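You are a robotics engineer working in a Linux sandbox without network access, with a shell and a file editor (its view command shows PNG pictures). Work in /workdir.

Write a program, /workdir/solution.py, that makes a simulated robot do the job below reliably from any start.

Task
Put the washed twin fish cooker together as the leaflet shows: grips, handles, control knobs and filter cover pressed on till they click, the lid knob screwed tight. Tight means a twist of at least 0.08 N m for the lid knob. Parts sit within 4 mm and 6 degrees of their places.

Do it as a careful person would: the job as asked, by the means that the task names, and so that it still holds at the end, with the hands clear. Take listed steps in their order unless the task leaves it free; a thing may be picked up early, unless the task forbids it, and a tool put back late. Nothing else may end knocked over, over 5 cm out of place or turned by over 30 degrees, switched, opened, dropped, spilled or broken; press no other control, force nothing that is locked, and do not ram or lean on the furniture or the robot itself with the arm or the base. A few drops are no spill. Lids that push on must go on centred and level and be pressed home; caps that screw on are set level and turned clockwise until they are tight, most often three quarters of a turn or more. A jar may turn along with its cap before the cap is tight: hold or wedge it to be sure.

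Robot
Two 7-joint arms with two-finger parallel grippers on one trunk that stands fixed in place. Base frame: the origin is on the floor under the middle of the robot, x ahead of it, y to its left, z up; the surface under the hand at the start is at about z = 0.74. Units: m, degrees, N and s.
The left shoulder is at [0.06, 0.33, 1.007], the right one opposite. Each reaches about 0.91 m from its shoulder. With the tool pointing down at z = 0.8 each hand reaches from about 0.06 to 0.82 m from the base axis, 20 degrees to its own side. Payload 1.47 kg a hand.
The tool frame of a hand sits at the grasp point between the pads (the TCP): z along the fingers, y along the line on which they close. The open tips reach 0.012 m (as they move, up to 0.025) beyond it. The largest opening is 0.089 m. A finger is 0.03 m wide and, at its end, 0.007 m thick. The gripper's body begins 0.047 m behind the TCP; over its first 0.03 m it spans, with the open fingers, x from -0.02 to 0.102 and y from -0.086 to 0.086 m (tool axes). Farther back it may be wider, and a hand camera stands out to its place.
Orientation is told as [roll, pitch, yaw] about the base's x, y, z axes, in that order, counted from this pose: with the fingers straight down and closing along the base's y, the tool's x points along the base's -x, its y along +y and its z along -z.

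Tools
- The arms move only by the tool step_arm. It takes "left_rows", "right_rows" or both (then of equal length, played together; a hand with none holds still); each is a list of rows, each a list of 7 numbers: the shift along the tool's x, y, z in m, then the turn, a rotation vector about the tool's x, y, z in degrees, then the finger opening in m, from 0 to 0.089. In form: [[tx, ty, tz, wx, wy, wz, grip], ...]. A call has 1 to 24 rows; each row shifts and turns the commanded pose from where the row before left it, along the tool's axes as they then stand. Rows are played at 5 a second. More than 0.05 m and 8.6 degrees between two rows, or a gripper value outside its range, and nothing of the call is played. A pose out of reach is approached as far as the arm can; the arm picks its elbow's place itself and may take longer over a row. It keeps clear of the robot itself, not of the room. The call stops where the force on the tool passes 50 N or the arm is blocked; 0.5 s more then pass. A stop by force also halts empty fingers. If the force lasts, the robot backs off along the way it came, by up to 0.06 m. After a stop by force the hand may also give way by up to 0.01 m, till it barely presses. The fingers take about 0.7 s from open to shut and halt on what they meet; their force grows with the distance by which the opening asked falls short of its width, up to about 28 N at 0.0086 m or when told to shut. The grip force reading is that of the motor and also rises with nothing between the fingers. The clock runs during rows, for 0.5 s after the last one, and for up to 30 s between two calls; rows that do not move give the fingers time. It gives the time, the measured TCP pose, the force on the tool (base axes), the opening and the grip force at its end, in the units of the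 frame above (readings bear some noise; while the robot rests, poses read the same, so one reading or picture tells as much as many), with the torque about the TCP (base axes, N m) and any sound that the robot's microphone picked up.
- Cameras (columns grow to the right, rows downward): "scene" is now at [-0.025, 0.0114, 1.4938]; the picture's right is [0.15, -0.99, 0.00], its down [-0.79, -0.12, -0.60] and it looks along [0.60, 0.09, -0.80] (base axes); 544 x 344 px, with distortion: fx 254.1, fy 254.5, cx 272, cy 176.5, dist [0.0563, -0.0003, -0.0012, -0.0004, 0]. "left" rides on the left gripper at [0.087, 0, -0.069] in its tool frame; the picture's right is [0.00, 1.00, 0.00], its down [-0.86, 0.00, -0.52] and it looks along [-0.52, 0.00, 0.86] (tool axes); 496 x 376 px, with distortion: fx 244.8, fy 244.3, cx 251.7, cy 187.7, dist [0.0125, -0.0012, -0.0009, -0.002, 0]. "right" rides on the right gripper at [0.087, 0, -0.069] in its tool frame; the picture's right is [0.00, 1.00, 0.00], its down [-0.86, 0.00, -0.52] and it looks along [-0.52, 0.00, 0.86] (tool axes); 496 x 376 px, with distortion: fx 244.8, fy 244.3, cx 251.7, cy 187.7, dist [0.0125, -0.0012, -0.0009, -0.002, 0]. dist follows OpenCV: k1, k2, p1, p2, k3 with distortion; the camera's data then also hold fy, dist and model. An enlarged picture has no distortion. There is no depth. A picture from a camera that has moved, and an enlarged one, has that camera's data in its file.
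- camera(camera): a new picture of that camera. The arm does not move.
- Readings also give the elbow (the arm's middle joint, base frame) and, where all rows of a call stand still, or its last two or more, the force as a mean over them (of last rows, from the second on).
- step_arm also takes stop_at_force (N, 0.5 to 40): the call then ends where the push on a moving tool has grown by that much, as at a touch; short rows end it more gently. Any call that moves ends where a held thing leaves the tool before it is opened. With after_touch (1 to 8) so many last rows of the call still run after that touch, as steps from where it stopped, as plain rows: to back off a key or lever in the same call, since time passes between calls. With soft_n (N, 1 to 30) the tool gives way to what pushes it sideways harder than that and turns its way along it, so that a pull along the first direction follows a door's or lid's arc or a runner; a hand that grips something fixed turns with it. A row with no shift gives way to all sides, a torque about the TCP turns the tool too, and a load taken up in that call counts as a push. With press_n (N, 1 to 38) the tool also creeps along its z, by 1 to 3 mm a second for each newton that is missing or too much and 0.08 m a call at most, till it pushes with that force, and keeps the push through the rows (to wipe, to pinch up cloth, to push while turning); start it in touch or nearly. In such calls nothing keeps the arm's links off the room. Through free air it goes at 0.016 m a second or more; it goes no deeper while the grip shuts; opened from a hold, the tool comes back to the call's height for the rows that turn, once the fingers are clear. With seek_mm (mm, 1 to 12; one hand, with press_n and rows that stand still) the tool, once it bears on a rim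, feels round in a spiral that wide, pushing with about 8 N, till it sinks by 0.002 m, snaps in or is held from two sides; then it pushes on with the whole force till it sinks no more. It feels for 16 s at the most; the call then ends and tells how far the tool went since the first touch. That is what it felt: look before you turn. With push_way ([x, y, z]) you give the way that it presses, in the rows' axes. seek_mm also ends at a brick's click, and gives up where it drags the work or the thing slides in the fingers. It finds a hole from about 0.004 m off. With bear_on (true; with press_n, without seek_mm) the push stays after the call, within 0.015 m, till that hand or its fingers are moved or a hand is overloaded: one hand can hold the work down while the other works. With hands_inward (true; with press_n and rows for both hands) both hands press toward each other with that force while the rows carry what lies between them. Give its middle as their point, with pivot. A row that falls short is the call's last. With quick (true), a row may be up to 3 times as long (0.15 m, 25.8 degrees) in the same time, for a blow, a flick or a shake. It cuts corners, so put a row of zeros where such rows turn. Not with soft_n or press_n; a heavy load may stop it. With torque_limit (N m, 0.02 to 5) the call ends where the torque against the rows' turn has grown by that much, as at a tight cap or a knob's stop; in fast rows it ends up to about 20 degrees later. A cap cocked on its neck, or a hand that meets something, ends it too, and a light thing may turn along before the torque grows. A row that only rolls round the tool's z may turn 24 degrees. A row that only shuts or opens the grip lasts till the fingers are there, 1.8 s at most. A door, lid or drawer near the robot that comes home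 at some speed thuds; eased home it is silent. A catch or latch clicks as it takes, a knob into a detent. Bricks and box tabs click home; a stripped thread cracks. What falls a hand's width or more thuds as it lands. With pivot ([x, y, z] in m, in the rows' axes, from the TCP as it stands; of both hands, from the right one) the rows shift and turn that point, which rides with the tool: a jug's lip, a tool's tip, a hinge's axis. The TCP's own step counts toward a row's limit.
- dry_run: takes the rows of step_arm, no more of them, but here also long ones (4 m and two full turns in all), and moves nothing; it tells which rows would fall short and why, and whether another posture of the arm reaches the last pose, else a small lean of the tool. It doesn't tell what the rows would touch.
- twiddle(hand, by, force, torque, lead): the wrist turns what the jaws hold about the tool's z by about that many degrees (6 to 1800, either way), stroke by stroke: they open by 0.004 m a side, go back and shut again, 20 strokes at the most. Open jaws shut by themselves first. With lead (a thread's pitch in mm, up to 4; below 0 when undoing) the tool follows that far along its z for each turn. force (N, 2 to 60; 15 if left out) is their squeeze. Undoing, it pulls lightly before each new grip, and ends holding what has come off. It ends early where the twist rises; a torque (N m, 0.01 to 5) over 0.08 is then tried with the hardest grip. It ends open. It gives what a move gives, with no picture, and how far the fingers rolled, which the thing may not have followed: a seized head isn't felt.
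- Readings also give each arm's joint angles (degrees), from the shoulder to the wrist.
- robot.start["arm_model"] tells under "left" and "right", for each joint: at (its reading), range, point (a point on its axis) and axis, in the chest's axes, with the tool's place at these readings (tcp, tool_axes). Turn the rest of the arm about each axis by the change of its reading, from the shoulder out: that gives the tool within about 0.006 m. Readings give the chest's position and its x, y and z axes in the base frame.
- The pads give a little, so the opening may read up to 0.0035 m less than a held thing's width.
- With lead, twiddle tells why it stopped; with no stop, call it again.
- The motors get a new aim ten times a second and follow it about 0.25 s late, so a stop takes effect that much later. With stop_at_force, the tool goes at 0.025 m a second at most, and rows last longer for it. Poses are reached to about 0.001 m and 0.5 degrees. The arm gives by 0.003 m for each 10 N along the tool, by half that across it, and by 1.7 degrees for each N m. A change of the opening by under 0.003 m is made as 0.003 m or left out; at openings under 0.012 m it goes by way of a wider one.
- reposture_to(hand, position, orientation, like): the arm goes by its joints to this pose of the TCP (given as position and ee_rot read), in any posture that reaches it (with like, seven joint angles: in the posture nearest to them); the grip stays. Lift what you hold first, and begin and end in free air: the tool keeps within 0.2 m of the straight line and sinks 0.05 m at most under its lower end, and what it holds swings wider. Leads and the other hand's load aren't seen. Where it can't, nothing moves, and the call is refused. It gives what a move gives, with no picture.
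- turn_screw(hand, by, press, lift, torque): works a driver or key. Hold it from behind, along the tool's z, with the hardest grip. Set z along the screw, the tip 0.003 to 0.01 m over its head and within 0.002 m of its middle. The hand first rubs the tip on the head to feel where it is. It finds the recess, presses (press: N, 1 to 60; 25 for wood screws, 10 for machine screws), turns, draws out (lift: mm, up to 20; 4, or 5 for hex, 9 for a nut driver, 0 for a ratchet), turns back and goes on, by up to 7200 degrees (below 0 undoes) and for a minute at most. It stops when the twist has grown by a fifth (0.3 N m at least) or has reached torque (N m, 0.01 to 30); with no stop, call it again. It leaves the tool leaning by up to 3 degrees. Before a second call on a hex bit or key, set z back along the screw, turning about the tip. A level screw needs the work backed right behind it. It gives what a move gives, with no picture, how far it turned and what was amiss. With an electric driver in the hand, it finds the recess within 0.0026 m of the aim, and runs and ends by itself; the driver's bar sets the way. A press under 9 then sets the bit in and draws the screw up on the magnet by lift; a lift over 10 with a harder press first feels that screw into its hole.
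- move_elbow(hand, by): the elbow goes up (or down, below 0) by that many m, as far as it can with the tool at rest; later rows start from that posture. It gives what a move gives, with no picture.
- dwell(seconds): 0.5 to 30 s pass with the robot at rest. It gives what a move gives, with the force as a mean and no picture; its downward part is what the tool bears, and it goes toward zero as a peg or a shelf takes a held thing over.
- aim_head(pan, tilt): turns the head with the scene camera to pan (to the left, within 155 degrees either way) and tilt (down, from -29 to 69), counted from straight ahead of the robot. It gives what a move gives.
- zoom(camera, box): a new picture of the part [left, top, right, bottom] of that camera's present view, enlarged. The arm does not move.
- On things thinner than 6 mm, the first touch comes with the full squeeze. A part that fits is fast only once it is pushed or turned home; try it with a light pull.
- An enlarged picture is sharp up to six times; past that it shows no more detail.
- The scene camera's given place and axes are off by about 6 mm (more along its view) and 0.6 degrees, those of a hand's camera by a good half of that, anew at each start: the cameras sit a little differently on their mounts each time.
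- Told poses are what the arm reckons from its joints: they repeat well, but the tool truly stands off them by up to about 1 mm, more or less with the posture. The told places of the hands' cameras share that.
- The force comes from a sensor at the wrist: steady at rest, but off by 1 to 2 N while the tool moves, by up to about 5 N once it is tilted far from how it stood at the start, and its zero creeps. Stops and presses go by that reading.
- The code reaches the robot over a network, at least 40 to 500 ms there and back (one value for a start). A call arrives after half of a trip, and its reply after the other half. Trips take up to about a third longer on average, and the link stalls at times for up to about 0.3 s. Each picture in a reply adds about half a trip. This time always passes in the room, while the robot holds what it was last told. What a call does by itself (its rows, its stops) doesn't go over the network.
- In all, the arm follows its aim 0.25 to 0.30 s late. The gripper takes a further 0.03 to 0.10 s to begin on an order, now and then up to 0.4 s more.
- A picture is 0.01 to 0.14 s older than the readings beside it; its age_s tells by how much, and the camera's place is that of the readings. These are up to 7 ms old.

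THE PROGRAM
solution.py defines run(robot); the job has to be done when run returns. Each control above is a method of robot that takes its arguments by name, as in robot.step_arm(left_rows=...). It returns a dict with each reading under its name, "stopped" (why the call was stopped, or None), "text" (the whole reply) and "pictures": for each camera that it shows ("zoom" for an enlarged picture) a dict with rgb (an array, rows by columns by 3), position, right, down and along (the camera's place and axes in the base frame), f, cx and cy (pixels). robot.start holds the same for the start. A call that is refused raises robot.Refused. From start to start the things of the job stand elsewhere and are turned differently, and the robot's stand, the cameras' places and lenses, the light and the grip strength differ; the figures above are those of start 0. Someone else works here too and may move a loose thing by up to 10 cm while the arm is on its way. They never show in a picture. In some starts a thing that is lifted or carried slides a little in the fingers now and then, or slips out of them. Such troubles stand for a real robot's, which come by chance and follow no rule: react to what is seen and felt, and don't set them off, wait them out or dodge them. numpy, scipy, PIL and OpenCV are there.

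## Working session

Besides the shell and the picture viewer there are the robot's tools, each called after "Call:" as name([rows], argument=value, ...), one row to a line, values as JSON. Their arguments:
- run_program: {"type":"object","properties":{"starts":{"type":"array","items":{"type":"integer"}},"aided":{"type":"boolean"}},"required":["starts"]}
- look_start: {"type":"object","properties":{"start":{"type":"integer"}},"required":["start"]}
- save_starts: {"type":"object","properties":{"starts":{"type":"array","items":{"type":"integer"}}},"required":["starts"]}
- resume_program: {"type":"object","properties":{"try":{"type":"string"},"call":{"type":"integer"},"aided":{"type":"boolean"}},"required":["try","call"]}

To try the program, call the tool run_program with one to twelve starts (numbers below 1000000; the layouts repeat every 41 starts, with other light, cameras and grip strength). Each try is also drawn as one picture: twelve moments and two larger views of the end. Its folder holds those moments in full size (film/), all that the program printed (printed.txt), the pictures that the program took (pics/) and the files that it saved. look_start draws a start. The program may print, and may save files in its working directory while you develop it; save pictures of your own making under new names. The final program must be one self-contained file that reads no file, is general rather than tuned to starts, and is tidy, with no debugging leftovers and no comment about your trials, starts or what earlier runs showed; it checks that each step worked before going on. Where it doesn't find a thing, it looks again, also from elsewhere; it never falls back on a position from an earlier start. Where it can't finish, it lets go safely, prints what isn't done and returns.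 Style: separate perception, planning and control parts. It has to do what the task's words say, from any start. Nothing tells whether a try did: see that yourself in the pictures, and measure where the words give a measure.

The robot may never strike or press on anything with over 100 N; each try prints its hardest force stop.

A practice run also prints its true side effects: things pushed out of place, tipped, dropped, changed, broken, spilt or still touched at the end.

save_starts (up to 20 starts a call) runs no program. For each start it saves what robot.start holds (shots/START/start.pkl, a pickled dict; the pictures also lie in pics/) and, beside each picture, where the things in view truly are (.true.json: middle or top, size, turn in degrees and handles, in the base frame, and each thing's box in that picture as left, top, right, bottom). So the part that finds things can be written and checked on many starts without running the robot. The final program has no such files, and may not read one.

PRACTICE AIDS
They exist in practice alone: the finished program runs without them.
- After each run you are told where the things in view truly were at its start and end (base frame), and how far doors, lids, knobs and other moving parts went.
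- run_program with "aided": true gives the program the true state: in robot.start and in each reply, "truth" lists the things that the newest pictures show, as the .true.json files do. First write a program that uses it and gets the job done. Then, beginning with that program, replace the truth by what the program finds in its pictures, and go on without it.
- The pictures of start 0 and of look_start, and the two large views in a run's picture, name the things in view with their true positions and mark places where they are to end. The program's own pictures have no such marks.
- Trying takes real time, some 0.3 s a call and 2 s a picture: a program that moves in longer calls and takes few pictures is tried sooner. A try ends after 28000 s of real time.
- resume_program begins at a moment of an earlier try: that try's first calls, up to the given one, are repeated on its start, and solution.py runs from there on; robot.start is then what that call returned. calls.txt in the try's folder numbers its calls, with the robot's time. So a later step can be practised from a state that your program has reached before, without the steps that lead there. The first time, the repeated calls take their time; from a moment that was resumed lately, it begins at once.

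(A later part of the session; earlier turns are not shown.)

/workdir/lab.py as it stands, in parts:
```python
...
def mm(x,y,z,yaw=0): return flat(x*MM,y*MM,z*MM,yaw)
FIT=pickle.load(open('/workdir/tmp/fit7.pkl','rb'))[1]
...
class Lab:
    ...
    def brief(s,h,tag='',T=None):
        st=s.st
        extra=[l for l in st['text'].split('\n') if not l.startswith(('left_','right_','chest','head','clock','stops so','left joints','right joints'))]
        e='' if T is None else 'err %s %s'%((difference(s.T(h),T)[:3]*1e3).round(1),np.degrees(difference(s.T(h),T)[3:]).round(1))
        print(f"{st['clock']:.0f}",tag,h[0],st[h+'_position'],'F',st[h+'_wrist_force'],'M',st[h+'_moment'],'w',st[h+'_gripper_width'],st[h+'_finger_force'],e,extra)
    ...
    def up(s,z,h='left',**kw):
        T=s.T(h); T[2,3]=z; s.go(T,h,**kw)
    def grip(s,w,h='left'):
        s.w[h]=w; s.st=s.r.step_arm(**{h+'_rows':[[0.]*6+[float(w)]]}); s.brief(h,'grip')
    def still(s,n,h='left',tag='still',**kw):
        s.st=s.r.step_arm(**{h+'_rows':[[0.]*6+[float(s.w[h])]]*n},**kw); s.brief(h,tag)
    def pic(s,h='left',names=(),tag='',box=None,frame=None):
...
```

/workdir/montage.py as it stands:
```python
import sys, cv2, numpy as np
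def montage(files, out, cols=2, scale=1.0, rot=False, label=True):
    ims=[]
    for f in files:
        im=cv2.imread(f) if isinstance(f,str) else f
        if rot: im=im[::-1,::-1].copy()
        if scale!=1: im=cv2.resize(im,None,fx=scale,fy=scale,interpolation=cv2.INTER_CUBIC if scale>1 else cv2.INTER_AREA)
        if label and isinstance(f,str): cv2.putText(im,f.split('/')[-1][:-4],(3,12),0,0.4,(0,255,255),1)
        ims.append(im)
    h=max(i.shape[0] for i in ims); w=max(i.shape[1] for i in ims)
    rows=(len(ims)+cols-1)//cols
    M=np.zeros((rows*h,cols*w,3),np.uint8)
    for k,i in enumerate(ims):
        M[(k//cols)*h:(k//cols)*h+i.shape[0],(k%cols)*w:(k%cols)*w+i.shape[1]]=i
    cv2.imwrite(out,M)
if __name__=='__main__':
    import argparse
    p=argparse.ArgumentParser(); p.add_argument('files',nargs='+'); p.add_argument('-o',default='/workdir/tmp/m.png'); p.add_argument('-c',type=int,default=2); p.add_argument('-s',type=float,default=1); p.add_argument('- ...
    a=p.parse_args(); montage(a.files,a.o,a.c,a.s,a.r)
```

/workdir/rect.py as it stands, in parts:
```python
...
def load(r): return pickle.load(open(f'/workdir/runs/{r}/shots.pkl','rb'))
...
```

```bash
cd /workdir && cat devshapes.py dimfit.py devlib.py rect.py shw.py lg.sh
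```

```text
import sys; sys.path.insert(0,'/workdir')
for _f in ('a_geometry','b_shape','d_vision'): exec(open(f'/workdir/src/{_f}.py').read())
class D(dict):
    __getattr__=dict.__getitem__
def housing(p):
    s=Shape(3)
    outer,inner=centred(p.W,p.D,12),centred(p.wi,p.di,8)
    s.prism(outer,8,p.H,1.5,foot=False); s.walls(outer,inner,8,p.H)
    s.block(-p.bw/2,p.bw/2,-p.bd/2,p.bd/2,p.bz,p.bh,2,shade=1)
    s.block(-p.kw/2,p.kw/2,99,p.ky,p.kz0,p.kz,2,shade=1)
    for k in(-1,1):
        s.post(k*p.hx,p.hy,p.hd,p.kz,p.hz-5,foot=False); s.paint(circle(1.8,k*p.hx,p.hy,6),p.hz,0)
        s.block(*sorted((k*119,k*p.tx)),p.tc-p.ty,p.tc+p.ty,p.tz-p.tt,p.tz,0.7)
        for j in(-1,1):
            s.post(k*p.px,p.pc+j*p.py,p.pd,p.tz,p.pz-1,0,foot=False)
            s.paint(circle(p.pd2/2,k*p.px,p.pc+j*p.py,12),p.pz,0)
    o=rectangle(p.cx0,p.cx1,p.cy0,p.cy1,4)
    s.prism(o,p.cz0,p.cz,1.2,shade=1); s.solid(p.cx0,p.cx1,p.cy0,p.cy1,p.cz0,p.cz-1)
    return s
def pot(p):
    s=Shape(4)
    s.prism(centred(p.W,p.D),p.H-2,p.H); s.prism(centred(p.wi,p.di,5)[::-1],0,p.H,0.5,foot=False,crease=True)
    s.walls(centred(p.W,p.D),centred(p.wi,p.di),p.H-2,p.H); s.walls(centred(p.wo,p.do),centred(p.wi,p.di),0,p.H)
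    s.prism(centred(p.wo,p.do,7),0,p.H-2,1.5,shade=1); s.solid(-p.wi/2,p.wi/2,-p.di/2,p.di/2,0,3)
    return s
def heater(p):
    s=Shape(3)
    s.block(-p.W/2,p.W/2,p.y0,p.y1,p.z0,p.H,1.5,shade=1)
    for k in(-1,1):
        s.post(k*p.sx,p.sy,p.sd,p.H,p.sz,0.8,foot=False,crease=True)
        for a in range(-30,211,30):
            s.paint(rectangle(p.r0,p.r1,-p.tw/2,p.tw/2)@turn(UP,a)[:2,:2].T+(k*p.sx,p.sy),p.H,-1)
        s.tube([(k*p.ux,p.y0+8,p.uz),(k*p.ux,p.uy,p.uz),(k*p.ux,p.uy,p.ez),(k*p.ux,p.ey1,p.ez),(k*p.ex,p.ey1,p.ez),(k*p.ex,p.ey0,p.ez),(k*p.ix,p.ey0,p.ez),(k*p.ix,p.iy,p.ez),(0,p.iy,p.ez)],p.td,10,1)
    s.paint(circle(p.lr,0,p.sy,12),p.lz,-1)
    return s
def lid(p):
    s=Shape(3)
    W,Dp=p.W/2,p.D/2
    o=np.array([(W,Dp),(p.nx,Dp),(p.nx,p.ny),(-p.nx,p.ny),(-p.nx,Dp),(-W,Dp),(-W,-Dp),(-p.f1,-Dp),(-p.f1,p.fy),(-p.f0,p.fy),(-p.f0,-Dp),(p.f0,-Dp),(p.f0,p.fy),(p.f1,p.fy),(p.f1,-Dp),(W,-Dp)])
    s.prism(o,p.z0,p.z1,0.5); s.solid(-W,W,p.fy,p.ny,p.z0,p.z1)
    for k in(-1,1):
        o=np.array([(p.ox,p.oy),(p.g,p.oy),(p.g,p.iy),(p.ix,p.iy),(p.ix,-p.iy),(p.g,-p.iy),(p.g,-p.oy),(p.ox,-p.oy)])*k+(0,p.cy)
        s.prism(o,p.z1,p.fz,0.3,shade=1)
        s.solid(*sorted((k*p.ix,k*p.ox)),p.cy-p.oy,p.cy+p.oy,p.z1,p.fz)
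        for j in(-1,1): s.solid(*sorted((k*p.g,k*p.ox)),*sorted((p.cy+j*p.iy,p.cy+j*p.oy)),p.z1,p.fz)
    for i in range(6): s.paint(centred(p.sw,p.sl,0,(i-2.5)*p.sp,p.cy),p.z1,1)
    s.post(0,p.ty,p.td,p.z1,p.tz,0.8,foot=False,crease=True)
    return s
def guard(p):
    s=Shape(4)
    s.prism(centred(p.W,p.D),0,p.H,0.5)
    for i in range(16): s.prism(centred(p.sw,p.sl,0,(i-7.5)*p.sp,0)[::-1],0,p.bz,0,foot=False)
    s.block(-p.ft/2,p.ft/2,-p.fl/2,p.fl/2,p.H,p.fz,0.5,foot=False)
    return s
def basket(p):
    s=Shape(3)
    s.prism(centred(p.W,p.D,4),p.H-3,p.H,0.5); s.prism(centred(p.W-2*p.t,p.D-2*p.t,1)[::-1],p.H-3,p.H,0.5)
    s.block(-p.tw/2,p.tw/2,p.y0,p.y1,p.tz-p.tt,p.tz,0.3)
    s.block(-p.tw/2,p.tw/2,p.y1-3,p.y1,p.H,p.tz-p.tt,0.3,foot=False)
    s.block(-p.pw/2,p.pw/2,p.py-p.pl/2,p.py+p.pl/2,p.tz,p.pz,1,foot=False,crease=True)
    return s
def cup(p):
    s=Shape(2)
    s.prism(centred(p.W,p.D,4),0,p.H,1.2); s.prism(centred(p.W-2*p.t,p.D-2*p.t,1.5)[::-1],0,p.H,1,foot=False); s.solid(-p.W/2+1,p.W/2-1,-p.D/2+1,p.D/2-1,0,p.H-3)
    return s
def grip(p):
    s=Shape(2)
    s.block(-p.W/2,p.W/2,-p.D/2,p.D/2,0,p.h,0.3,shade=1); s.block(-p.W2/2,p.W2/2,-p.D2/2,p.D2/2,p.h,p.H,3,shade=1,foot=False)
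    return s
def knob(p):
    s=Shape(2)
    s.post(0,0,p.d,0,p.H,1.5); s.paint(rectangle(-p.w/2,p.w/2,-p.r1,-p.r0),p.H,1)
    return s
def handle(p):
    s=Shape(2)
    s.block(-p.W/2,p.W/2,p.y1,p.y2,0,p.H,1.2,shade=1); s.block(-p.w/2,p.w/2,p.y0,p.y1,p.z0,p.z1,3)
    return s
def filt(p):
    s=Shape(2); s.block(-p.W/2,p.W/2,-p.D/2,p.D/2,0,p.H,0.8); return s
def cover(p):
    s=Shape(2); s.block(-p.W/2,p.W/2,-p.D/2,p.D/2,0,p.H,1,shade=1)
    for i in range(7): s.paint(centred(p.sw,p.sl,0,(i-3)*p.sp,0),p.H,-1)
    return s
def lidknob(p):
    s=Shape(2); s.post(0,0,p.d,p.h,p.H,2,shade=1); s.post(0,0,p.ds,0,p.h,0.5,shade=1); return s
def T(x,y,z,yaw,dx=0,dy=0): return flat(x,y,z,yaw)@pose((dx*MM,dy*MM,0))
# name: builder, params, fixed, pose in start 0
M={
'housing':(housing,D(W=238,D=198,wi=230,di=190,H=125,bw=244,bd=204,bz=0,bh=10,kw=120,ky=156,kz0=5,kz=95,hx=40,hy=132,hd=7,hz=115,tx=150,ty=40,tc=-20,pc=-20,tz=91,tt=5,px=140,py=25,pd=8,pd2=6,pz=103,cx0=120,cx1=162.5,cy0=44,cy1=96,cz0=61,cz=80),T(.631,.26,.74,-82,-6.5,-27)),
'pot':(pot,D(W=246,D=206,H=100,wi=218,di=178,wo=224,do=184),T(.592,.857,.748,-174)),
'heater':(heater,D(W=128,y0=64,y1=111,z0=82,H=128,sx=38,sy=87.5,sd=6,sz=138,r0=17,r1=22,tw=2,ux=20,uz=108,uy=32,ez=12,ey1=3,ex=83.5,ey0=-108,ix=29,iy=-36,td=7,lr=4,lz=129),T(.524,.561,.748,-92)),
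'lid':(lid,D(W=246,D=206,nx=33,ny=67,f0=36,f1=70,fy=-69,z0=6,z1=9,ox=33,oy=25,ix=30,iy=22,g=12,cy=23,fz=29,sw=3.5,sl=32,sp=8.3,ty=-42,td=6,tz=21),T(.536,-.055,.748,0)),
'guard':(guard,D(W=200,D=140,H=4,sw=5,sl=128,sp=11.8,bz=3,ft=3,fl=60,fz=60),T(.53,-.365,.748,173)),
'basket':(basket,D(W=91,D=131,H=58,t=3,tw=24,y0=-101,y1=-63,tz=84,tt=3,pw=8,pl=15,py=-87,pz=94),T(.358,.142,.74,98,0,18)),
'cup':(cup,D(W=33,D=43,H=40,t=2.5),T(.344,.645,.748,-45)),
'grip':(grip,D(W=24,D=84,h=12,W2=24,D2=84,H=24),T(.332,.593,.748,-92)),
'knob':(knob,D(d=30,H=17,w=2,r0=4,r1=14),T(.327,.796,.748,178)),
'handle':(handle,D(W=24,y1=32,y2=60,H=18,w=22,y0=-60,z0=0.5,z1=17),T(.713,-.013,.748,0)),
'filt':(filt,D(W=57,D=41,H=9),T(.74,-.13,.748,0)),
'cover':(cover,D(W=74,D=58,H=12,sw=4,sl=38,sp=9),T(.74,-.278,.748,0)),
'lidknob':(lidknob,D(d=34,h=14,H=28,ds=18),T(.689,-.346,.748,171)),
}
def make_view(c):
    return View(c,pose(c['P'],c['R']))
def overlay(view,items,scale=1,gamma=0.7,reach=None):
    im=((view.rgb[...,::-1]/255.)**gamma*255).astype('u1')
    if scale!=1: im=cv2.resize(im,None,fx=scale,fy=scale,interpolation=cv2.INTER_CUBIC)
    for shape,place in items:
        e=visible_edges(shape,place,view)
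        if not len(e.pixels): continue
        ok=np.ones(len(e.pixels),bool)
        if reach:
            o,s=find_edges(view,e,reach); ok=s>1.5
        for p,k in zip(e.pixels,ok):
            q=(p+0.5)*scale-0.5; cv2.circle(im,(int(q[0]*8),int(q[1]*8)),6,(0,255,0) if k else (0,0,255),-1,cv2.LINE_AA,3)
    return im
from devshapes import *
import pickle, scipy.sparse as sp
from devlib import R_of
def finger_boxes(w):
    return np.array([[[-0.017,min(k*(w/2-0.001),k*(w/2+0.016)),-0.08],[0.017,max(k*(w/2-0.001),k*(w/2+0.016)),0.014]] for k in(-1,1)]+[[[-0.03,-0.09,-0.2],[0.03,0.09,-0.035]]])
def dimfit(S,M,iters=(3,3,2,2,1.5,1,1,0.7,0.7),fixed={},he=None,free_tilt=()):
    names=list(M); P={n:D(M[n][1]) for n in names}; TT={n:M[n][2].copy() for n in names}
    col={}; N=0
    for n in names: col[n]=N; N+=6+len(P[n])
    cams=sorted(set(c['cam']+c.get('run','') for c in S)); ccol={h:N+6*i for i,h in enumerate(cams)}; N+=6*len(cams)
    grp=[];g=-1
    for c in S:
        if c['box'] is None: g+=1
        grp.append(g)
    g0=N; N+=6*(g+1); x=np.zeros(N)
    if he is not None:
        for h in cams: x[ccol[h]:ccol[h]+6]=he[h]
    V=[View(c,None) for c in S]
    def given(c):
        R=np.array([c['right'],c['down'],c['along']]).T; u,_,v=np.linalg.svd(R); return pose(c['position'],u@v)
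    G=[given(c) for c in S]
    prior=np.zeros(N)
    for n in names:
        prior[col[n]:col[n]+6]=[1/2e-3,1/2e-3,1/3e-4,1/1e-3,1/1e-3,1/0.02]
        if n in free_tilt: prior[col[n]+2:col[n]+5]=[1/3e-3,1/0.02,1/0.02]
        prior[col[n]+6:col[n]+6+len(P[n])]=[1e3 if k in fixed.get(n,()) else 1/3. for k in P[n]]
    for h in cams: prior[ccol[h]:ccol[h]+6]=[1/3e-3]*3+[1/0.005]*3
    prior[g0:]=np.tile([1/5e-4]*3+[1/1.5e-3]*3,g+1)
    for reach in iters:
        H=np.diag(prior**2); b=-prior**2*x; stats={}
        shapes={};dsh={}
        for n in names:
            P[n]=D({k:M[n][1][k]+x[col[n]+6+i] for i,k in enumerate(M[n][1])})
            TT[n]=nudged(M[n][2],x[col[n]:col[n]+6]); shapes[n]=M[n][0](P[n]); dsh[n]=[]
            for k in P[n]:
                q=D(P[n]); q[k]+=1e-5; r=M[n][0](q).rows
                dsh[n].append((r[:,:3]-shapes[n].rows[:,:3])/1e-5 if r.shape==shapes[n].rows.shape else np.zeros_like(shapes[n].rows[:,:3]))
                dsh[n][-1]=(dsh[n][-1],(r[:,12]-shapes[n].rows[:,12])/1e-5 if r.shape==shapes[n].rows.shape else np.zeros(len(shapes[n].rows)))
        for i,(c,v) in enumerate(zip(S,V)):
            cc=ccol[c['cam']+c.get('run','')]; gc=g0+6*grp[i]; h=c['cam']
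            v.pose=nudged(G[i]@nudged(np.eye(4),x[cc:cc+6]),x[gc:gc+6])
            fb=(finger_boxes(c['st'][h+'_gripper_width']),pose(c['st'][h+'_position'],R_of(c['st'][h+'_ee_rot'])))
            for n in names:
                if np.linalg.norm(TT[n][:3,3]-v.eye)>0.5 or n not in c.get('only',names): continue
                v.blockers=[fb]+[(shapes[m].boxes,TT[m]) for m in names if m!=n and np.linalg.norm(TT[m][:3,3]-TT[n][:3,3])<0.35 and m in c.get('only',names)]
                e=visible_edges(shapes[n],TT[n],v)
                if len(e.rows)<5: continue
                o,s=find_edges(v,e,reach*MM); gr=pixel_gradient(v,e)
                sc=np.clip(reach*MM*v.f/e.depths,1.6,40)
                w=np.clip((s-1)/4,0,1)*(1-np.minimum((o/sc)**2,1))**2
                sig=np.hypot(0.5,0.3e-3*v.f/e.depths)*3
                w=w/sig**2*np.where(v.f/e.depths<900,0.3,1)
                gl=gr@TT[n][:3,:3]; pixmm=v.f/e.depths
                Jd=np.array([(gl*d[e.rows]).sum(1)+dr[e.rows]*pixmm for d,dr in dsh[n]]).T
                Jo=np.c_[gr,np.cross(e.points-TT[n][:3,3],gr)]
                Jv=-np.c_[gr,np.cross(e.points-v.eye,gr)]
                Jc=np.c_[Jv[:,:3]@G[i][:3,:3],Jv[:,3:]@G[i][:3,:3]]
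                J=np.c_[Jo,Jd,Jc,Jv]; idx=np.r_[col[n]+np.arange(6+len(P[n])),cc+np.arange(6),gc+np.arange(6)]
                H[np.ix_(idx,idx)]+=J.T@(J*w[:,None]); b[idx]+=J.T@(w*o)
                stats.setdefault(n,[]).append((o/pixmm)[s>2]*1e3)
        x+=np.linalg.solve(H,b)
    sd=np.sqrt(np.diag(np.linalg.inv(H)))
    for n in names:
        d=x[col[n]:col[n]+6]
        print(n,'pose',(d[:3]*1e3).round(1),np.degrees(d[3:]).round(2),'mad %.2f'%np.median(abs(np.concatenate(stats.get(n,[[0]])))))
        print('    ',','.join(f"{k}={M[n][1][k]+x[col[n]+6+i]:.1f}"+('?' if sd[col[n]+6+i]>0.8 else '') for i,k in enumerate(M[n][1])))
    for h in cams: print(h,(x[ccol[h]:ccol[h]+3]*1e3).round(2),np.degrees(x[ccol[h]+3:ccol[h]+6]).round(3))
    y=x[g0:].reshape(-1,6); print('view sd',(y[:,:3].std(0)*1e3).round(2),np.degrees(y[:,3:].std(0)).round(3))
    for v in V: v.blockers=[]
    return V,shapes,TT,P
if __name__=='__main__':
    S=pickle.load(open('runs/007_start0/shots.pkl','rb'))
    he={'left':np.r_[-1.3e-3,-2.5e-3,3e-3,0,0.001,0.001],'right':np.r_[0.8e-3,-2e-3,2.5e-3,np.radians([0.15,0.15,0.35])]}
    V,shapes,TT,P=dimfit(S,M,he=he)
    pickle.dump(([v.pose for v in V],TT,{n:dict(p) for n,p in P.items()}),open('tmp/fit7.pkl','wb'))
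    from montage import montage
    items=[(shapes[n],TT[n]) for n in M]
    montage([overlay(V[i],items,0.85) for i in (7,9,17,18,31,26,56,57,35,63,72,49,76,83,43,50)],'tmp/m.png',4)
import numpy as np, cv2, os, pickle
from scipy.spatial.transform import Rotation as Rot
R0=np.diag([-1.,1,-1])
def R_of(rpy): return Rot.from_euler('xyz',rpy,degrees=True).as_matrix()@R0
def Rz(a): return Rot.from_euler('z',a,degrees=True).as_matrix()
SH={'left':np.array([0.06,0.33,1.007]),'right':np.array([0.06,-0.33,1.007])}
class Dev:
    def __init__(s,robot):
        s.r=robot; s.st=robot.start; s.shots=[]; s.grip={h:s.st[h+'_gripper_width'] for h in SH}
        s.yaw={'left':0.,'right':0.}
        s.truth={}
        s.note(s.st)
    def note(s,r):
        s.last_truth=r.get('truth')
    def pose(s,h): return np.array(s.st[h+'_position']),R_of(s.st[h+'_ee_rot'])
    def move(s,h,p,R,grip=None,step=0.045,**kw):
        if grip is not None: s.grip[h]=grip
        p=np.array(p,float)
        p0,Rc=s.pose(h)
        rv=Rot.from_matrix(Rc.T@R).as_rotvec()
        n=int(max(np.ceil(np.linalg.norm(p-p0)/step),np.ceil(np.degrees(np.linalg.norm(rv))/8),1))
        rows=[]
        for i in range(n):
            Ri=Rc@Rot.from_rotvec(rv*i/n).as_matrix()
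            rows.append([float(x) for x in list(Ri.T@(p-p0)/n)+list(np.degrees(rv)/n)+[min(s.grip[h],0.089)]])
        for i in range(0,n,24):
            s.st=s.r.step_arm(**{h+'_rows':rows[i:i+24]},**kw)
        s.brief(h,p,R)
        return s.st
    def brief(s,h,p=None,R=None):
        st=s.st
        extra=[l for l in st['text'].split('\n') if not l.startswith(('left_','right_','chest','head','clock','stops so','left joints','right joints'))]
        e=''
        if p is not None:
            p1,R1=s.pose(h); e='err %.1fmm %.1fdeg'%(1e3*np.linalg.norm(p1-p),np.degrees(Rot.from_matrix(R1.T@R).magnitude()))
        print(h[0],st[h+'_position'],st[h+'_ee_rot'],'q',st[h+'_joint angles'],'F',st[h+'_wrist_force'],'w',st[h+'_gripper_width'],e,extra)
    def pic(s,h,tag='',box=None):
        r=s.r.camera(camera=h) if box is None else s.r.zoom(camera=h,box=[int(round(b)) for b in box])
        c=dict(r['pictures'][h if box is None else 'zoom'])
        c['rgb']=np.array(c['rgb']); c['tag']=tag; c['cam']=h; c['truth']=r.get('truth'); c['box']=box
        c['st']={k:v for k,v in s.st.items() if k.startswith(('left_','right_','head'))}
        s.shots.append(c); return c
    def save(s): pickle.dump(s.shots,open('shots.pkl','wb'))
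def px(c,p):
    d=np.array(p)-c['position']; z=d@c['along']
    return np.array([c['cx']+c['f']*(d@c['right'])/z, c['cy']+c['f']*(d@c['down'])/z])
def tool_R(yaw,tilt=0,az=0):
    """yaw about vertical, then lean so that fingers point toward azimuth az by tilt"""
    a=np.radians(az); ax=np.array([np.sin(a),-np.cos(a),0])
    return Rot.from_rotvec(ax*np.radians(tilt)).as_matrix()@Rz(yaw)@R0
CAMP=np.array([0.087,0,-0.069])
def view_pose(target,dist,R,off=12):
    """TCP so that target is seen at dist, 'off' degrees from the tool z toward -x"""
    d=np.array([-np.sin(np.radians(off)),0,np.cos(np.radians(off))])
    return np.array(target)-R@(CAMP+dist*d)
def zoom_box(c,target,radius):
    u=px(c,target); z=(np.array(target)-c['position'])@c['along']
    r=max(radius*c['f']/z,32); H,W=c['rgb'].shape[:2]
    w=min(r*W/H,W/2); r=min(r,H/2)
    x=np.clip(u[0],w,W-w); y=np.clip(u[1],r,H-r)
    return [x-w,y-r,x+w,y+r]
import sys; sys.path.insert(0,'/workdir')
from devshapes import *
import pickle
from montage import montage
def rect(v,T,rng,z,S,plane='z',grid=10,gamma=0.7,label=''):
    a,b=np.meshgrid(np.arange(rng[0],rng[1],1/S),np.arange(rng[3],rng[2],-1/S)); zz=np.full_like(a,z)
    X=apply(T,np.stack({'z':(a,b,zz),'y':(a,zz,b),'x':(zz,a,b)}[plane],-1)*1e-3)
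    p,_=v.project(X)
    im=cv2.remap(v.rgb[...,::-1].copy(),p[...,0].astype('f4'),p[...,1].astype('f4'),cv2.INTER_CUBIC)
    im=((im/255.)**gamma*255).astype('u1'); o=im.copy()
    for x in range(int(np.ceil(rng[0]/grid))*grid,int(rng[1]),grid): q=int(round((x-rng[0])*S)); cv2.line(o,(q,0),(q,o.shape[0]),(0,255,0),1)
    for y in range(int(np.ceil(rng[2]/grid))*grid,int(rng[3]),grid): q=int(round((rng[3]-y)*S)); cv2.line(o,(0,q),(o.shape[1],q),(0,255,0),1)
    im=cv2.addWeighted(im,0.75,o,0.25,0); st=grid*int(np.ceil(34/(grid*S)))
    for x in range(int(np.ceil(rng[0]/st))*st,int(rng[1]),st): cv2.putText(im,str(x),(int((x-rng[0])*S)-8,im.shape[0]-3),0,0.35,(0,255,255),1)
    for y in range(int(np.ceil(rng[2]/st))*st,int(rng[3]),st): cv2.putText(im,str(y),(1,int((rng[3]-y)*S)+3),0,0.35,(0,255,255),1)
    cv2.putText(im,label,(30,14),0,0.5,(255,255,0),1)
    return im
HE={'left':np.r_[-1.2e-3,-2.2e-3,3.7e-3,np.radians([0.06,0.04,0.14])],'right':np.r_[0.6e-3,-2.2e-3,-0.3e-3,np.radians([0.2,0.2,0.365])]}
def given(c):
    R=np.array([c['right'],c['down'],c['along']]).T; u,_,v=np.linalg.svd(R); return pose(c['position'],u@v)
def view0(c): return View(c,given(c)@nudged(np.eye(4),HE[c['cam']]))
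def load(r): return pickle.load(open(f'/workdir/runs/{r}/shots.pkl','rb'))
FIT=pickle.load(open('/workdir/tmp/fit7.pkl','rb'))[1]
import pickle,sys,numpy as np
from montage import montage
S=pickle.load(open(f'runs/{sys.argv[1]}/shots.pkl','rb'))
idx=[int(a) for a in sys.argv[4:]] or range(len(S))
g=lambda c:((c['rgb'][...,::-1]/255.)**0.7*255).astype('u1')
montage([g(S[i]) for i in idx],'tmp/m.png',int(sys.argv[2]),float(sys.argv[3]))
cat runs/$1/printed.txt | sed -e 's/M \[[^]]*\]//' -e 's/np.float64//g' -e 's/the force on the tool changed.*//' | grep -E "$2" | cut -c1-${3:-150}
```

```bash
cd /workdir && ./lg.sh 017_start0 "TRUTH.*frame|press|stopped|grip|twiddle" 400 | head -60; python3 -c "
import pickle;S=pickle.load(open('runs/017_start0/shots.pkl','rb'));print(len(S))"; python3 shw.py 017_start0 4 0.9
```

```text
512 grip l [0.48, -0.119, 0.7752] F [0.1, 0.2, 0.6]  w 0.0408 27.4  []
   TRUTH grease filter [0.625, 0.264, 0.897] -82.0 tilt 0 [0.892, 0.901] in frame [ 1.  21.1 36. ] yaw -0
522 go l [0.6256, 0.2652, 0.9149] F [-0.2, -0.1, 1.0]  w 0.0408 28.1 err [-0.2  0.1 20.9] [-0.   0.  -0.1] ["stopped in row 5 (left hand): 
   TRUTH grease filter [0.625, 0.265, 0.892] -82.0 tilt 0 [0.888, 0.897] in frame [ 0.  21.2 31. ] yaw -0
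524 grip l [0.6256, 0.2652, 0.9149] F [0.0, -0.1, 0.6]  w 0.046 0.0  []
   TRUTH grease filter [0.625, 0.265, 0.876] -82.0 tilt 0 [0.871, 0.88] in frame [ 0.  21.2 15. ] yaw -0
   TRUTH grease filter [0.625, 0.265, 0.876] -82.0 tilt 0 [0.871, 0.88] in frame [ 0.  21.2 15. ] yaw -0
535 grip l [0.4802, -0.0399, 0.7901] F [0.1, 0.0, 0.7]  w 0.0335 28.1  []
   TRUTH lid knob [0.562, 0.257, 0.902] -82.0 tilt 0 [0.888, 0.917] in frame [ -1.1 -42.3  40.9] yaw -0
546 go l [0.5624, 0.2556, 0.9177] F [1.3, -0.5, 0.3]  w 0.0335 27.8 err [-0.  -0.4  8.6] [-0.1  0.  -0.1] ["stopped in row 10 (left hand): 
   TRUTH lid knob [0.562, 0.256, 0.89] -82.0 tilt 0 [0.876, 0.905] in frame [ -0.1 -42.4  28.9] yaw -0
   TRUTH lid knob [0.562, 0.256, 0.89] -82.0 tilt 0 [0.876, 0.905] in frame [ -0.1 -42.4  28.9] yaw -0
598 twiddle l [0.5623, 0.2556, 0.9163] F [0.4, -0.2, 0.9]  w 0.0493 0.1  ['fingers rolled: 720.0', 'strokes: 5']
   TRUTH fish cooker lid [0.603, 0.26, 0.876] -82.0 tilt 0 [0.861, 0.89] in frame [ 1.8 -1.2 15. ] yaw -0
   TRUTH lid knob [0.562, 0.255, 0.888] -82.0 tilt 0 [0.874, 0.903] in frame [  0.9 -42.5  26.9] yaw -0
650 twiddle l [0.5628, 0.255, 0.9156] F [-0.1, -0.2, 0.6]  w 0.0495 0.0  ['fingers rolled: 720.0', 'strokes: 5']
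   TRUTH fish cooker lid [0.604, 0.26, 0.876] -82.0 tilt 0 [0.861, 0.89] in frame [ 2.  -0.3 15. ] yaw -0
   TRUTH lid knob [0.562, 0.254, 0.886] -81.0 tilt 0 [0.872, 0.901] in frame [  1.9 -42.7  24.9] yaw 1
663 twiddle l [0.5623, 0.2556, 0.9161] F [-0.1, -0.3, 1.0]  w 0.0485 0.1  ['fingers rolled: 2.0', 'strokes: 2', 'stopped: the twist at the wrist rose to the torque asked for']
   TRUTH fish cooker lid [0.603, 0.261, 0.876] -83.0 tilt 0 [0.861, 0.89] in frame [ 0.9 -1.1 15. ] yaw -1
   TRUTH lid knob [0.562, 0.256, 0.886] -80.0 tilt 0 [0.872, 0.901] in frame [ -0.1 -42.4  24.9] yaw 2
   TRUTH fish cooker lid [0.603, 0.261, 0.876] -83.0 tilt 0 [0.861, 0.89] in frame [ 0.9 -1.1 15. ] yaw -1
   TRUTH lid knob [0.562, 0.256, 0.886] -80.0 tilt 0 [0.872, 0.901] in frame [ -0.1 -42.4  24.9] yaw 2
675 grip l [0.5596, -0.0804, 0.7692] F [0.0, 0.0, 0.7]  w 0.074 27.7  []
   TRUTH filter cover [0.627, 0.266, 0.901] -82.0 tilt 0 [0.895, 0.908] in frame [-0.7 23.3 40. ] yaw -0
688 go l [0.6268, 0.2658, 0.9118] F [0.3, -0.4, 0.8]  w 0.074 27.1 err [ 1.   0.7 19.3] [-0.1 -0.1 -0.1] ["stopped in row 5 (left hand): 
   TRUTH filter cover [0.628, 0.266, 0.897] -82.0 tilt 0 [0.89, 0.903] in frame [-0.5 24.3 36. ] yaw -0
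690 press 6 l [0.626, 0.2658, 0.9117] F [0.6, 0.0, 6.3]  w 0.074 27.9  []
691 press 10 l [0.626, 0.2657, 0.9117] F [0.7, 0.8, 10.3]  w 0.074 28.8  []
693 press 14 l [0.6262, 0.2657, 0.9115] F [1.7, 2.3, 12.6]  w 0.074 27.6  []
694 press 18 l [0.6262, 0.2656, 0.9113] F [1.2, -0.2, 17.0]  w 0.074 28.3  []
696 press 22 l [0.6261, 0.2657, 0.9112] F [0.1, 0.2, 21.9]  w 0.074 27.5  []
697 grip l [0.6266, 0.2657, 0.9107] F [0.1, 0.1, 0.6]  w 0.0853 0.1  []
   TRUTH fish cooker lid [0.603, 0.261, 0.876] -83.0 tilt 0 [0.861, 0.89] in frame [ 0.9 -1.1 15. ] yaw -1
   TRUTH filter cover [0.629, 0.267, 0.896] -81.0 tilt 12 [0.881, 0.911] in frame [-1.4 25.5 35. ] yaw 1
17
```

View /workdir/tmp/m.png

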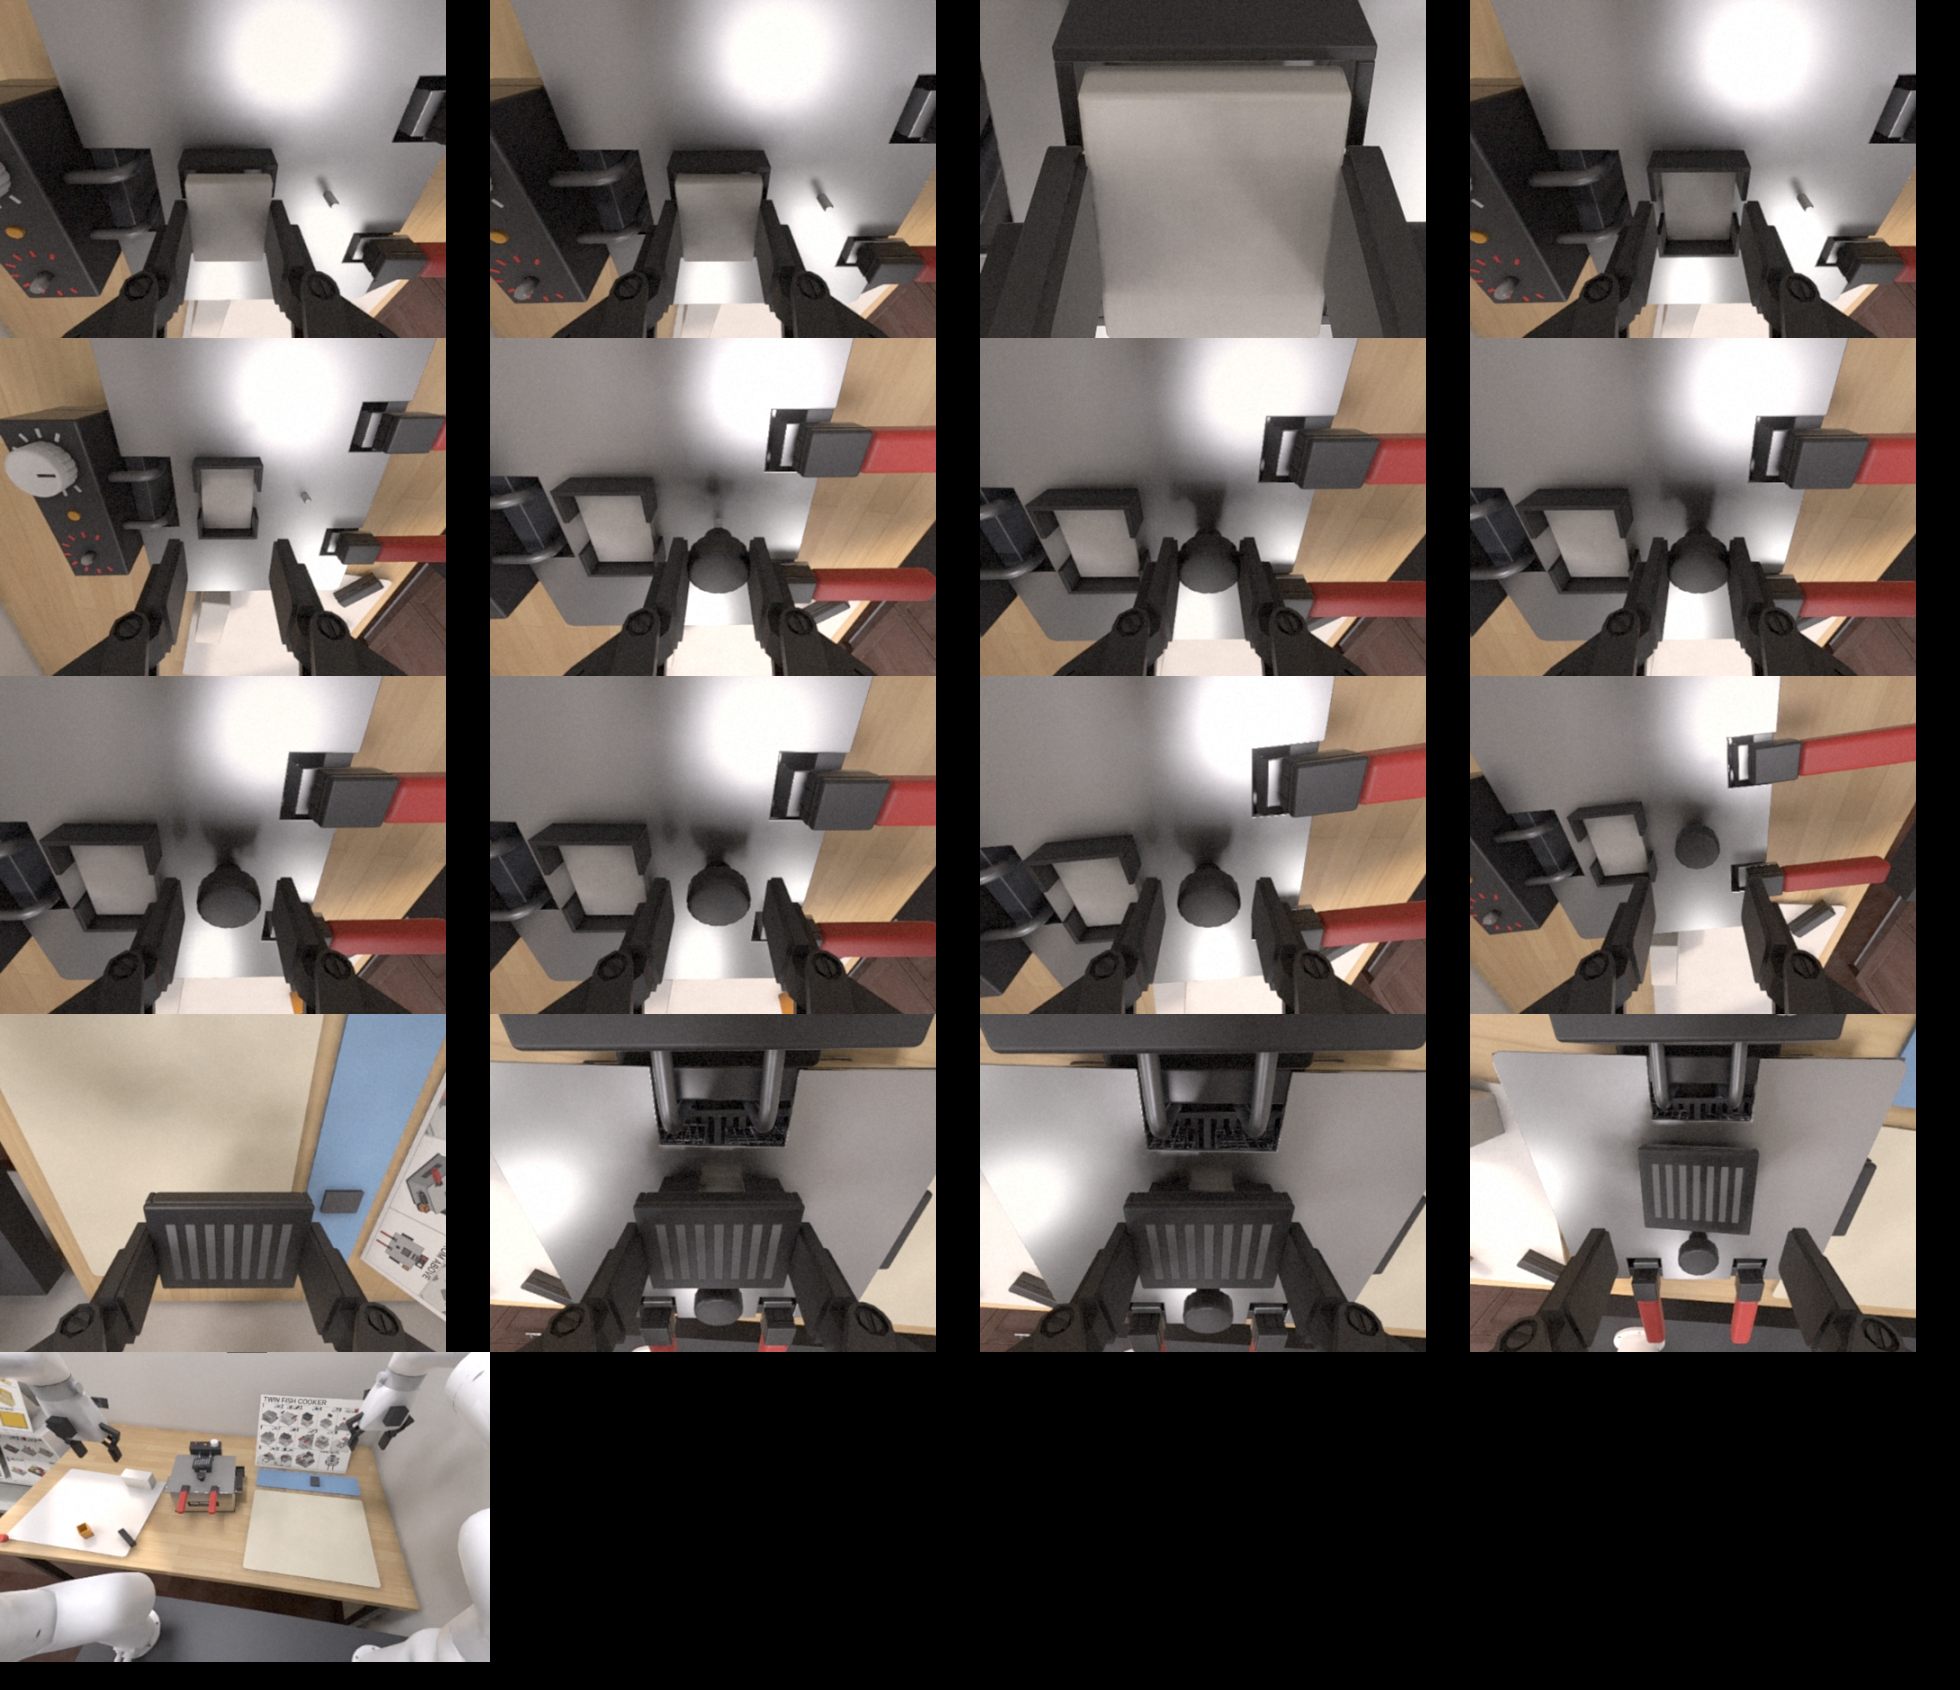

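```bash
cd /workdir && tail -32 runs/017_start0/calls.txt | cut -c1-140
```

```text
316 548.2 s step_arm
317 548.4 s camera
318 598.5 s twiddle
319 598.7 s camera
320 650.2 s twiddle
321 650.4 s camera
322 662.8 s twiddle
323 663.1 s camera
324 664.3 s step_arm
325 664.5 s camera
326 669.5 s reposture_to
327 671.3 s step_arm
328 673.4 s step_arm
329 675.2 s step_arm
330 677.5 s step_arm
331 677.7 s camera
332 681.5 s step_arm
333 684.7 s step_arm
334 686.0 s step_arm
335 686.1 s camera
336 687.9 s step_arm
337 688.1 s camera
338 689.7 s step_arm
339 691.2 s step_arm
340 692.8 s step_arm
341 694.2 s step_arm
342 695.8 s step_arm
343 697.3 s step_arm
344 698.4 s step_arm
345 698.6 s camera
346 700.4 s reposture_to
347 700.6 s camera
```

```bash
cd /workdir && cat > solution.py <<'E'
import sys; sys.path.insert(0,'/workdir')
from lab import *
def run(robot):
    L=Lab(robot); L.w['left']=0; H=FIT['housing']@mm(0.5,-0.5,0,0.3); D=H@mm(0,0.2,121,-0.3)
    L.pic(names=['cover'],frame=D)
    L.st=robot.step_arm(left_rows=[[0.]*7]*2,press_n=20,seek_mm=5); L.brief('left','seek'); L.pic(names=['cover','cooker lid'],frame=D)
    L.pic(box=(130,150,370,330))
    L.st=robot.step_arm(left_rows=[[0.]*7]*4,press_n=24,soft_n=2); L.brief('left','press'); L.pic(names=['cover','cooker lid'],frame=D)
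    L.still(2); L.still(2)
    L.grip(0.088); L.up(0.97); L.up(0.97); L.pic(names=['cover','cooker lid'],frame=D); L.pic(box=(130,100,370,280))
E
```

```text
(no output)
```

Call:
resume_program(try="017_start0", call=336, aided=true)

```text
start 0: the program ran to its end; ended at 703 s after 13 calls; force stops 0; side effects: none; picture: runs/018_start0/film.png
truly, at the start (base frame, m): fish cooker housing middle [0.631, 0.26, 0.802], turned -82.0 degrees; enamel oil pot middle [0.592, 0.857, 0.798], turned -174.0 degrees; heater unit middle [0.524, 0.561, 0.817], turned -92.0 degrees; element guard middle [0.53, -0.365, 0.778], turned 173.0 degrees; small fry basket middle [0.358, 0.142, 0.787], turned 98.0 degrees; small fry basket middle [0.339, -0.268, 0.795], turned 0.0 degrees; drip cup middle [0.344, 0.645, 0.768], turned -45.0 degrees; fish cooker lid middle [0.536, -0.055, 0.763], turned 0.0 degrees; grease filter middle [0.74, -0.13, 0.752], turned 0.0 degrees; charcoal filter middle [0.74, -0.2, 0.752], turned 0.0 degrees; red heat knob middle [0.284, 0.913, 0.755], turned -131.0 degrees; white timer knob middle [0.327, 0.796, 0.756], turned 178.0 degrees; basket handle middle [0.713, -0.013, 0.757], turned 0.0 degrees; side grip middle [0.332, 0.593, 0.76], turned -92.0 degrees; basket handle middle [0.767, -0.013, 0.757], turned 0.0 degrees; side grip middle [0.342, 0.493, 0.76], turned -36.0 degrees
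truly, at the end (base frame, m): fish cooker housing middle [0.631, 0.259, 0.802], turned -81.0 degrees; enamel oil pot middle [0.603, 0.261, 0.818], turned 98.0 degrees; heater unit middle [0.649, 0.269, 0.841], turned -81.0 degrees; element guard middle [0.6, 0.261, 0.816], turned -81.0 degrees; small fry basket middle [0.567, 0.31, 0.836], turned -81.0 degrees; small fry basket middle [0.58, 0.206, 0.836], turned -81.0 degrees; drip cup middle [0.344, 0.645, 0.768], turned -45.0 degrees; fish cooker lid middle [0.604, 0.262, 0.876], turned -82.0 degrees; charcoal filter middle [0.74, -0.2, 0.752], turned 0.0 degrees; red heat knob middle [0.284, 0.913, 0.755], turned -131.0 degrees; white timer knob middle [0.741, 0.244, 0.909], turned -83.0 degrees; basket handle middle [0.454, 0.293, 0.881], turned -81.0 degrees; side grip middle [0.605, 0.119, 0.842], turned -82.0 degrees; basket handle middle [0.467, 0.19, 0.881], turned -82.0 degrees; side grip middle [0.342, 0.493, 0.76], turned -36.0 degrees; filter cover middle [0.626, 0.265, 0.889], turned -82.0 degrees
694 seek l [0.6232, 0.2648, 0.9049] F [-0.1, 0.0, 1.9] M [0.01, 0.02, 0.01] w 0.074 28.3  ['the left tool went since the first touch: [-0.0033, -0.0009, -0.0068]', 'stopped in row 2 (left hand): it sank and bears again, or is held from two sides; the commanded pose is now the measured one']
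   TRUTH fish cooker lid [0.602, 0.262, 0.876] -82.0 tilt 0 [0.861, 0.89] in frame [-0.3 -1.9 15. ] yaw -0
696 press l [0.6252, 0.2648, 0.9034] F [-3.6, 0.4, 20.1] M [0.07, 0.23, -0.03] w 0.074 27.9  ['heard: snap']
   TRUTH fish cooker lid [0.604, 0.262, 0.876] -82.0 tilt 0 [0.861, 0.89] in frame [ 0.  0. 15.] yaw -0
697 still l [0.6252, 0.2648, 0.9034] F [-3.4, 0.4, 19.8] M [0.09, 0.23, -0.01] w 0.074 28.0  []
698 still l [0.6252, 0.2648, 0.9034] F [-3.6, 0.4, 19.9] M [0.11, 0.18, -0.02] w 0.074 27.7  []
700 grip l [0.6249, 0.2648, 0.9033] F [0.0, -0.2, 0.4] M [0.03, -0.01, 0.01] w 0.088 0.1  []
701 go l [0.622, 0.2657, 0.9552] F [-0.1, 0.1, 0.5] M [-0.01, -0.02, 0.0] w 0.088 0.0 err [ -2.9   0.9 -14.8] [-0.1  1.   0. ] []
702 go l [0.6228, 0.2657, 0.97] F [0.4, -0.3, 0.5] M [0.04, 0.06, 0.01] w 0.088 0.2 err [0.8 0.  0. ] [0.1 0.  0. ] []
   TRUTH fish cooker lid [0.604, 0.262, 0.876] -82.0 tilt 0 [0.861, 0.89] in frame [ 0.  0. 15.] yaw -0
```

```bash
cd /workdir
python3 - <<'E'
import json,glob,numpy as np
for n in range(20):
    th={}
    for f in glob.glob(f'shots/{n}/pics/*.true.json'):
        for t in json.load(open(f))['things']:
            th[(t['name'],tuple(t['centre']))]=t
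    if n==0: print(sorted(set(k[0] for k in th)))
    s=''
    for k,t in th.items():
        if any(w in k[0] for w in ('leaflet','board','mat','table','block','sheet','stand','rest')): s+=f" | {k[0][:16]} {t['centre']} {t['size']} {t['yaw']}"
    if n<6: print(n,s)
E
cat montage.py; python3 - <<'E'
import cv2,sys
sys.path.insert(0,'/workdir')
from montage import montage
montage([cv2.imread(f'/workdir/shots/{n}/pics/000_scene.png') for n in range(1,13)],'/workdir/tmp/m.png',3,1.0)
E
```

```text
['basket handle', 'charcoal filter', 'drip cup', 'element guard', 'enamel oil pot', 'fish cooker housing', 'fish cooker lid', 'grease filter', 'heater unit', 'red heat knob', 'side grip', 'small fry basket', 'white timer knob']
0 
1 
2 
3 
4 
5 
import sys, cv2, numpy as np
def montage(files, out, cols=2, scale=1.0, rot=False, label=True):
    ims=[]
    for f in files:
        im=cv2.imread(f) if isinstance(f,str) else f
        if rot: im=im[::-1,::-1].copy()
        if scale!=1: im=cv2.resize(im,None,fx=scale,fy=scale,interpolation=cv2.INTER_CUBIC if scale>1 else cv2.INTER_AREA)
        if label and isinstance(f,str): cv2.putText(im,f.split('/')[-1][:-4],(3,12),0,0.4,(0,255,255),1)
        ims.append(im)
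    h=max(i.shape[0] for i in ims); w=max(i.shape[1] for i in ims)
    rows=(len(ims)+cols-1)//cols
    M=np.zeros((rows*h,cols*w,3),np.uint8)
    for k,i in enumerate(ims):
        M[(k//cols)*h:(k//cols)*h+i.shape[0],(k%cols)*w:(k%cols)*w+i.shape[1]]=i
    cv2.imwrite(out,M)
if __name__=='__main__':
    import argparse
    p=argparse.ArgumentParser(); p.add_argument('files',nargs='+'); p.add_argument('-o',default='/workdir/tmp/m.png'); p.add_argument('-c',type=int,default=2); p.add_argument('-s',type=float,default=1); p.add_argument('-r',action='store_true')
    a=p.parse_args(); montage(a.files,a.o,a.c,a.s,a.r)
```

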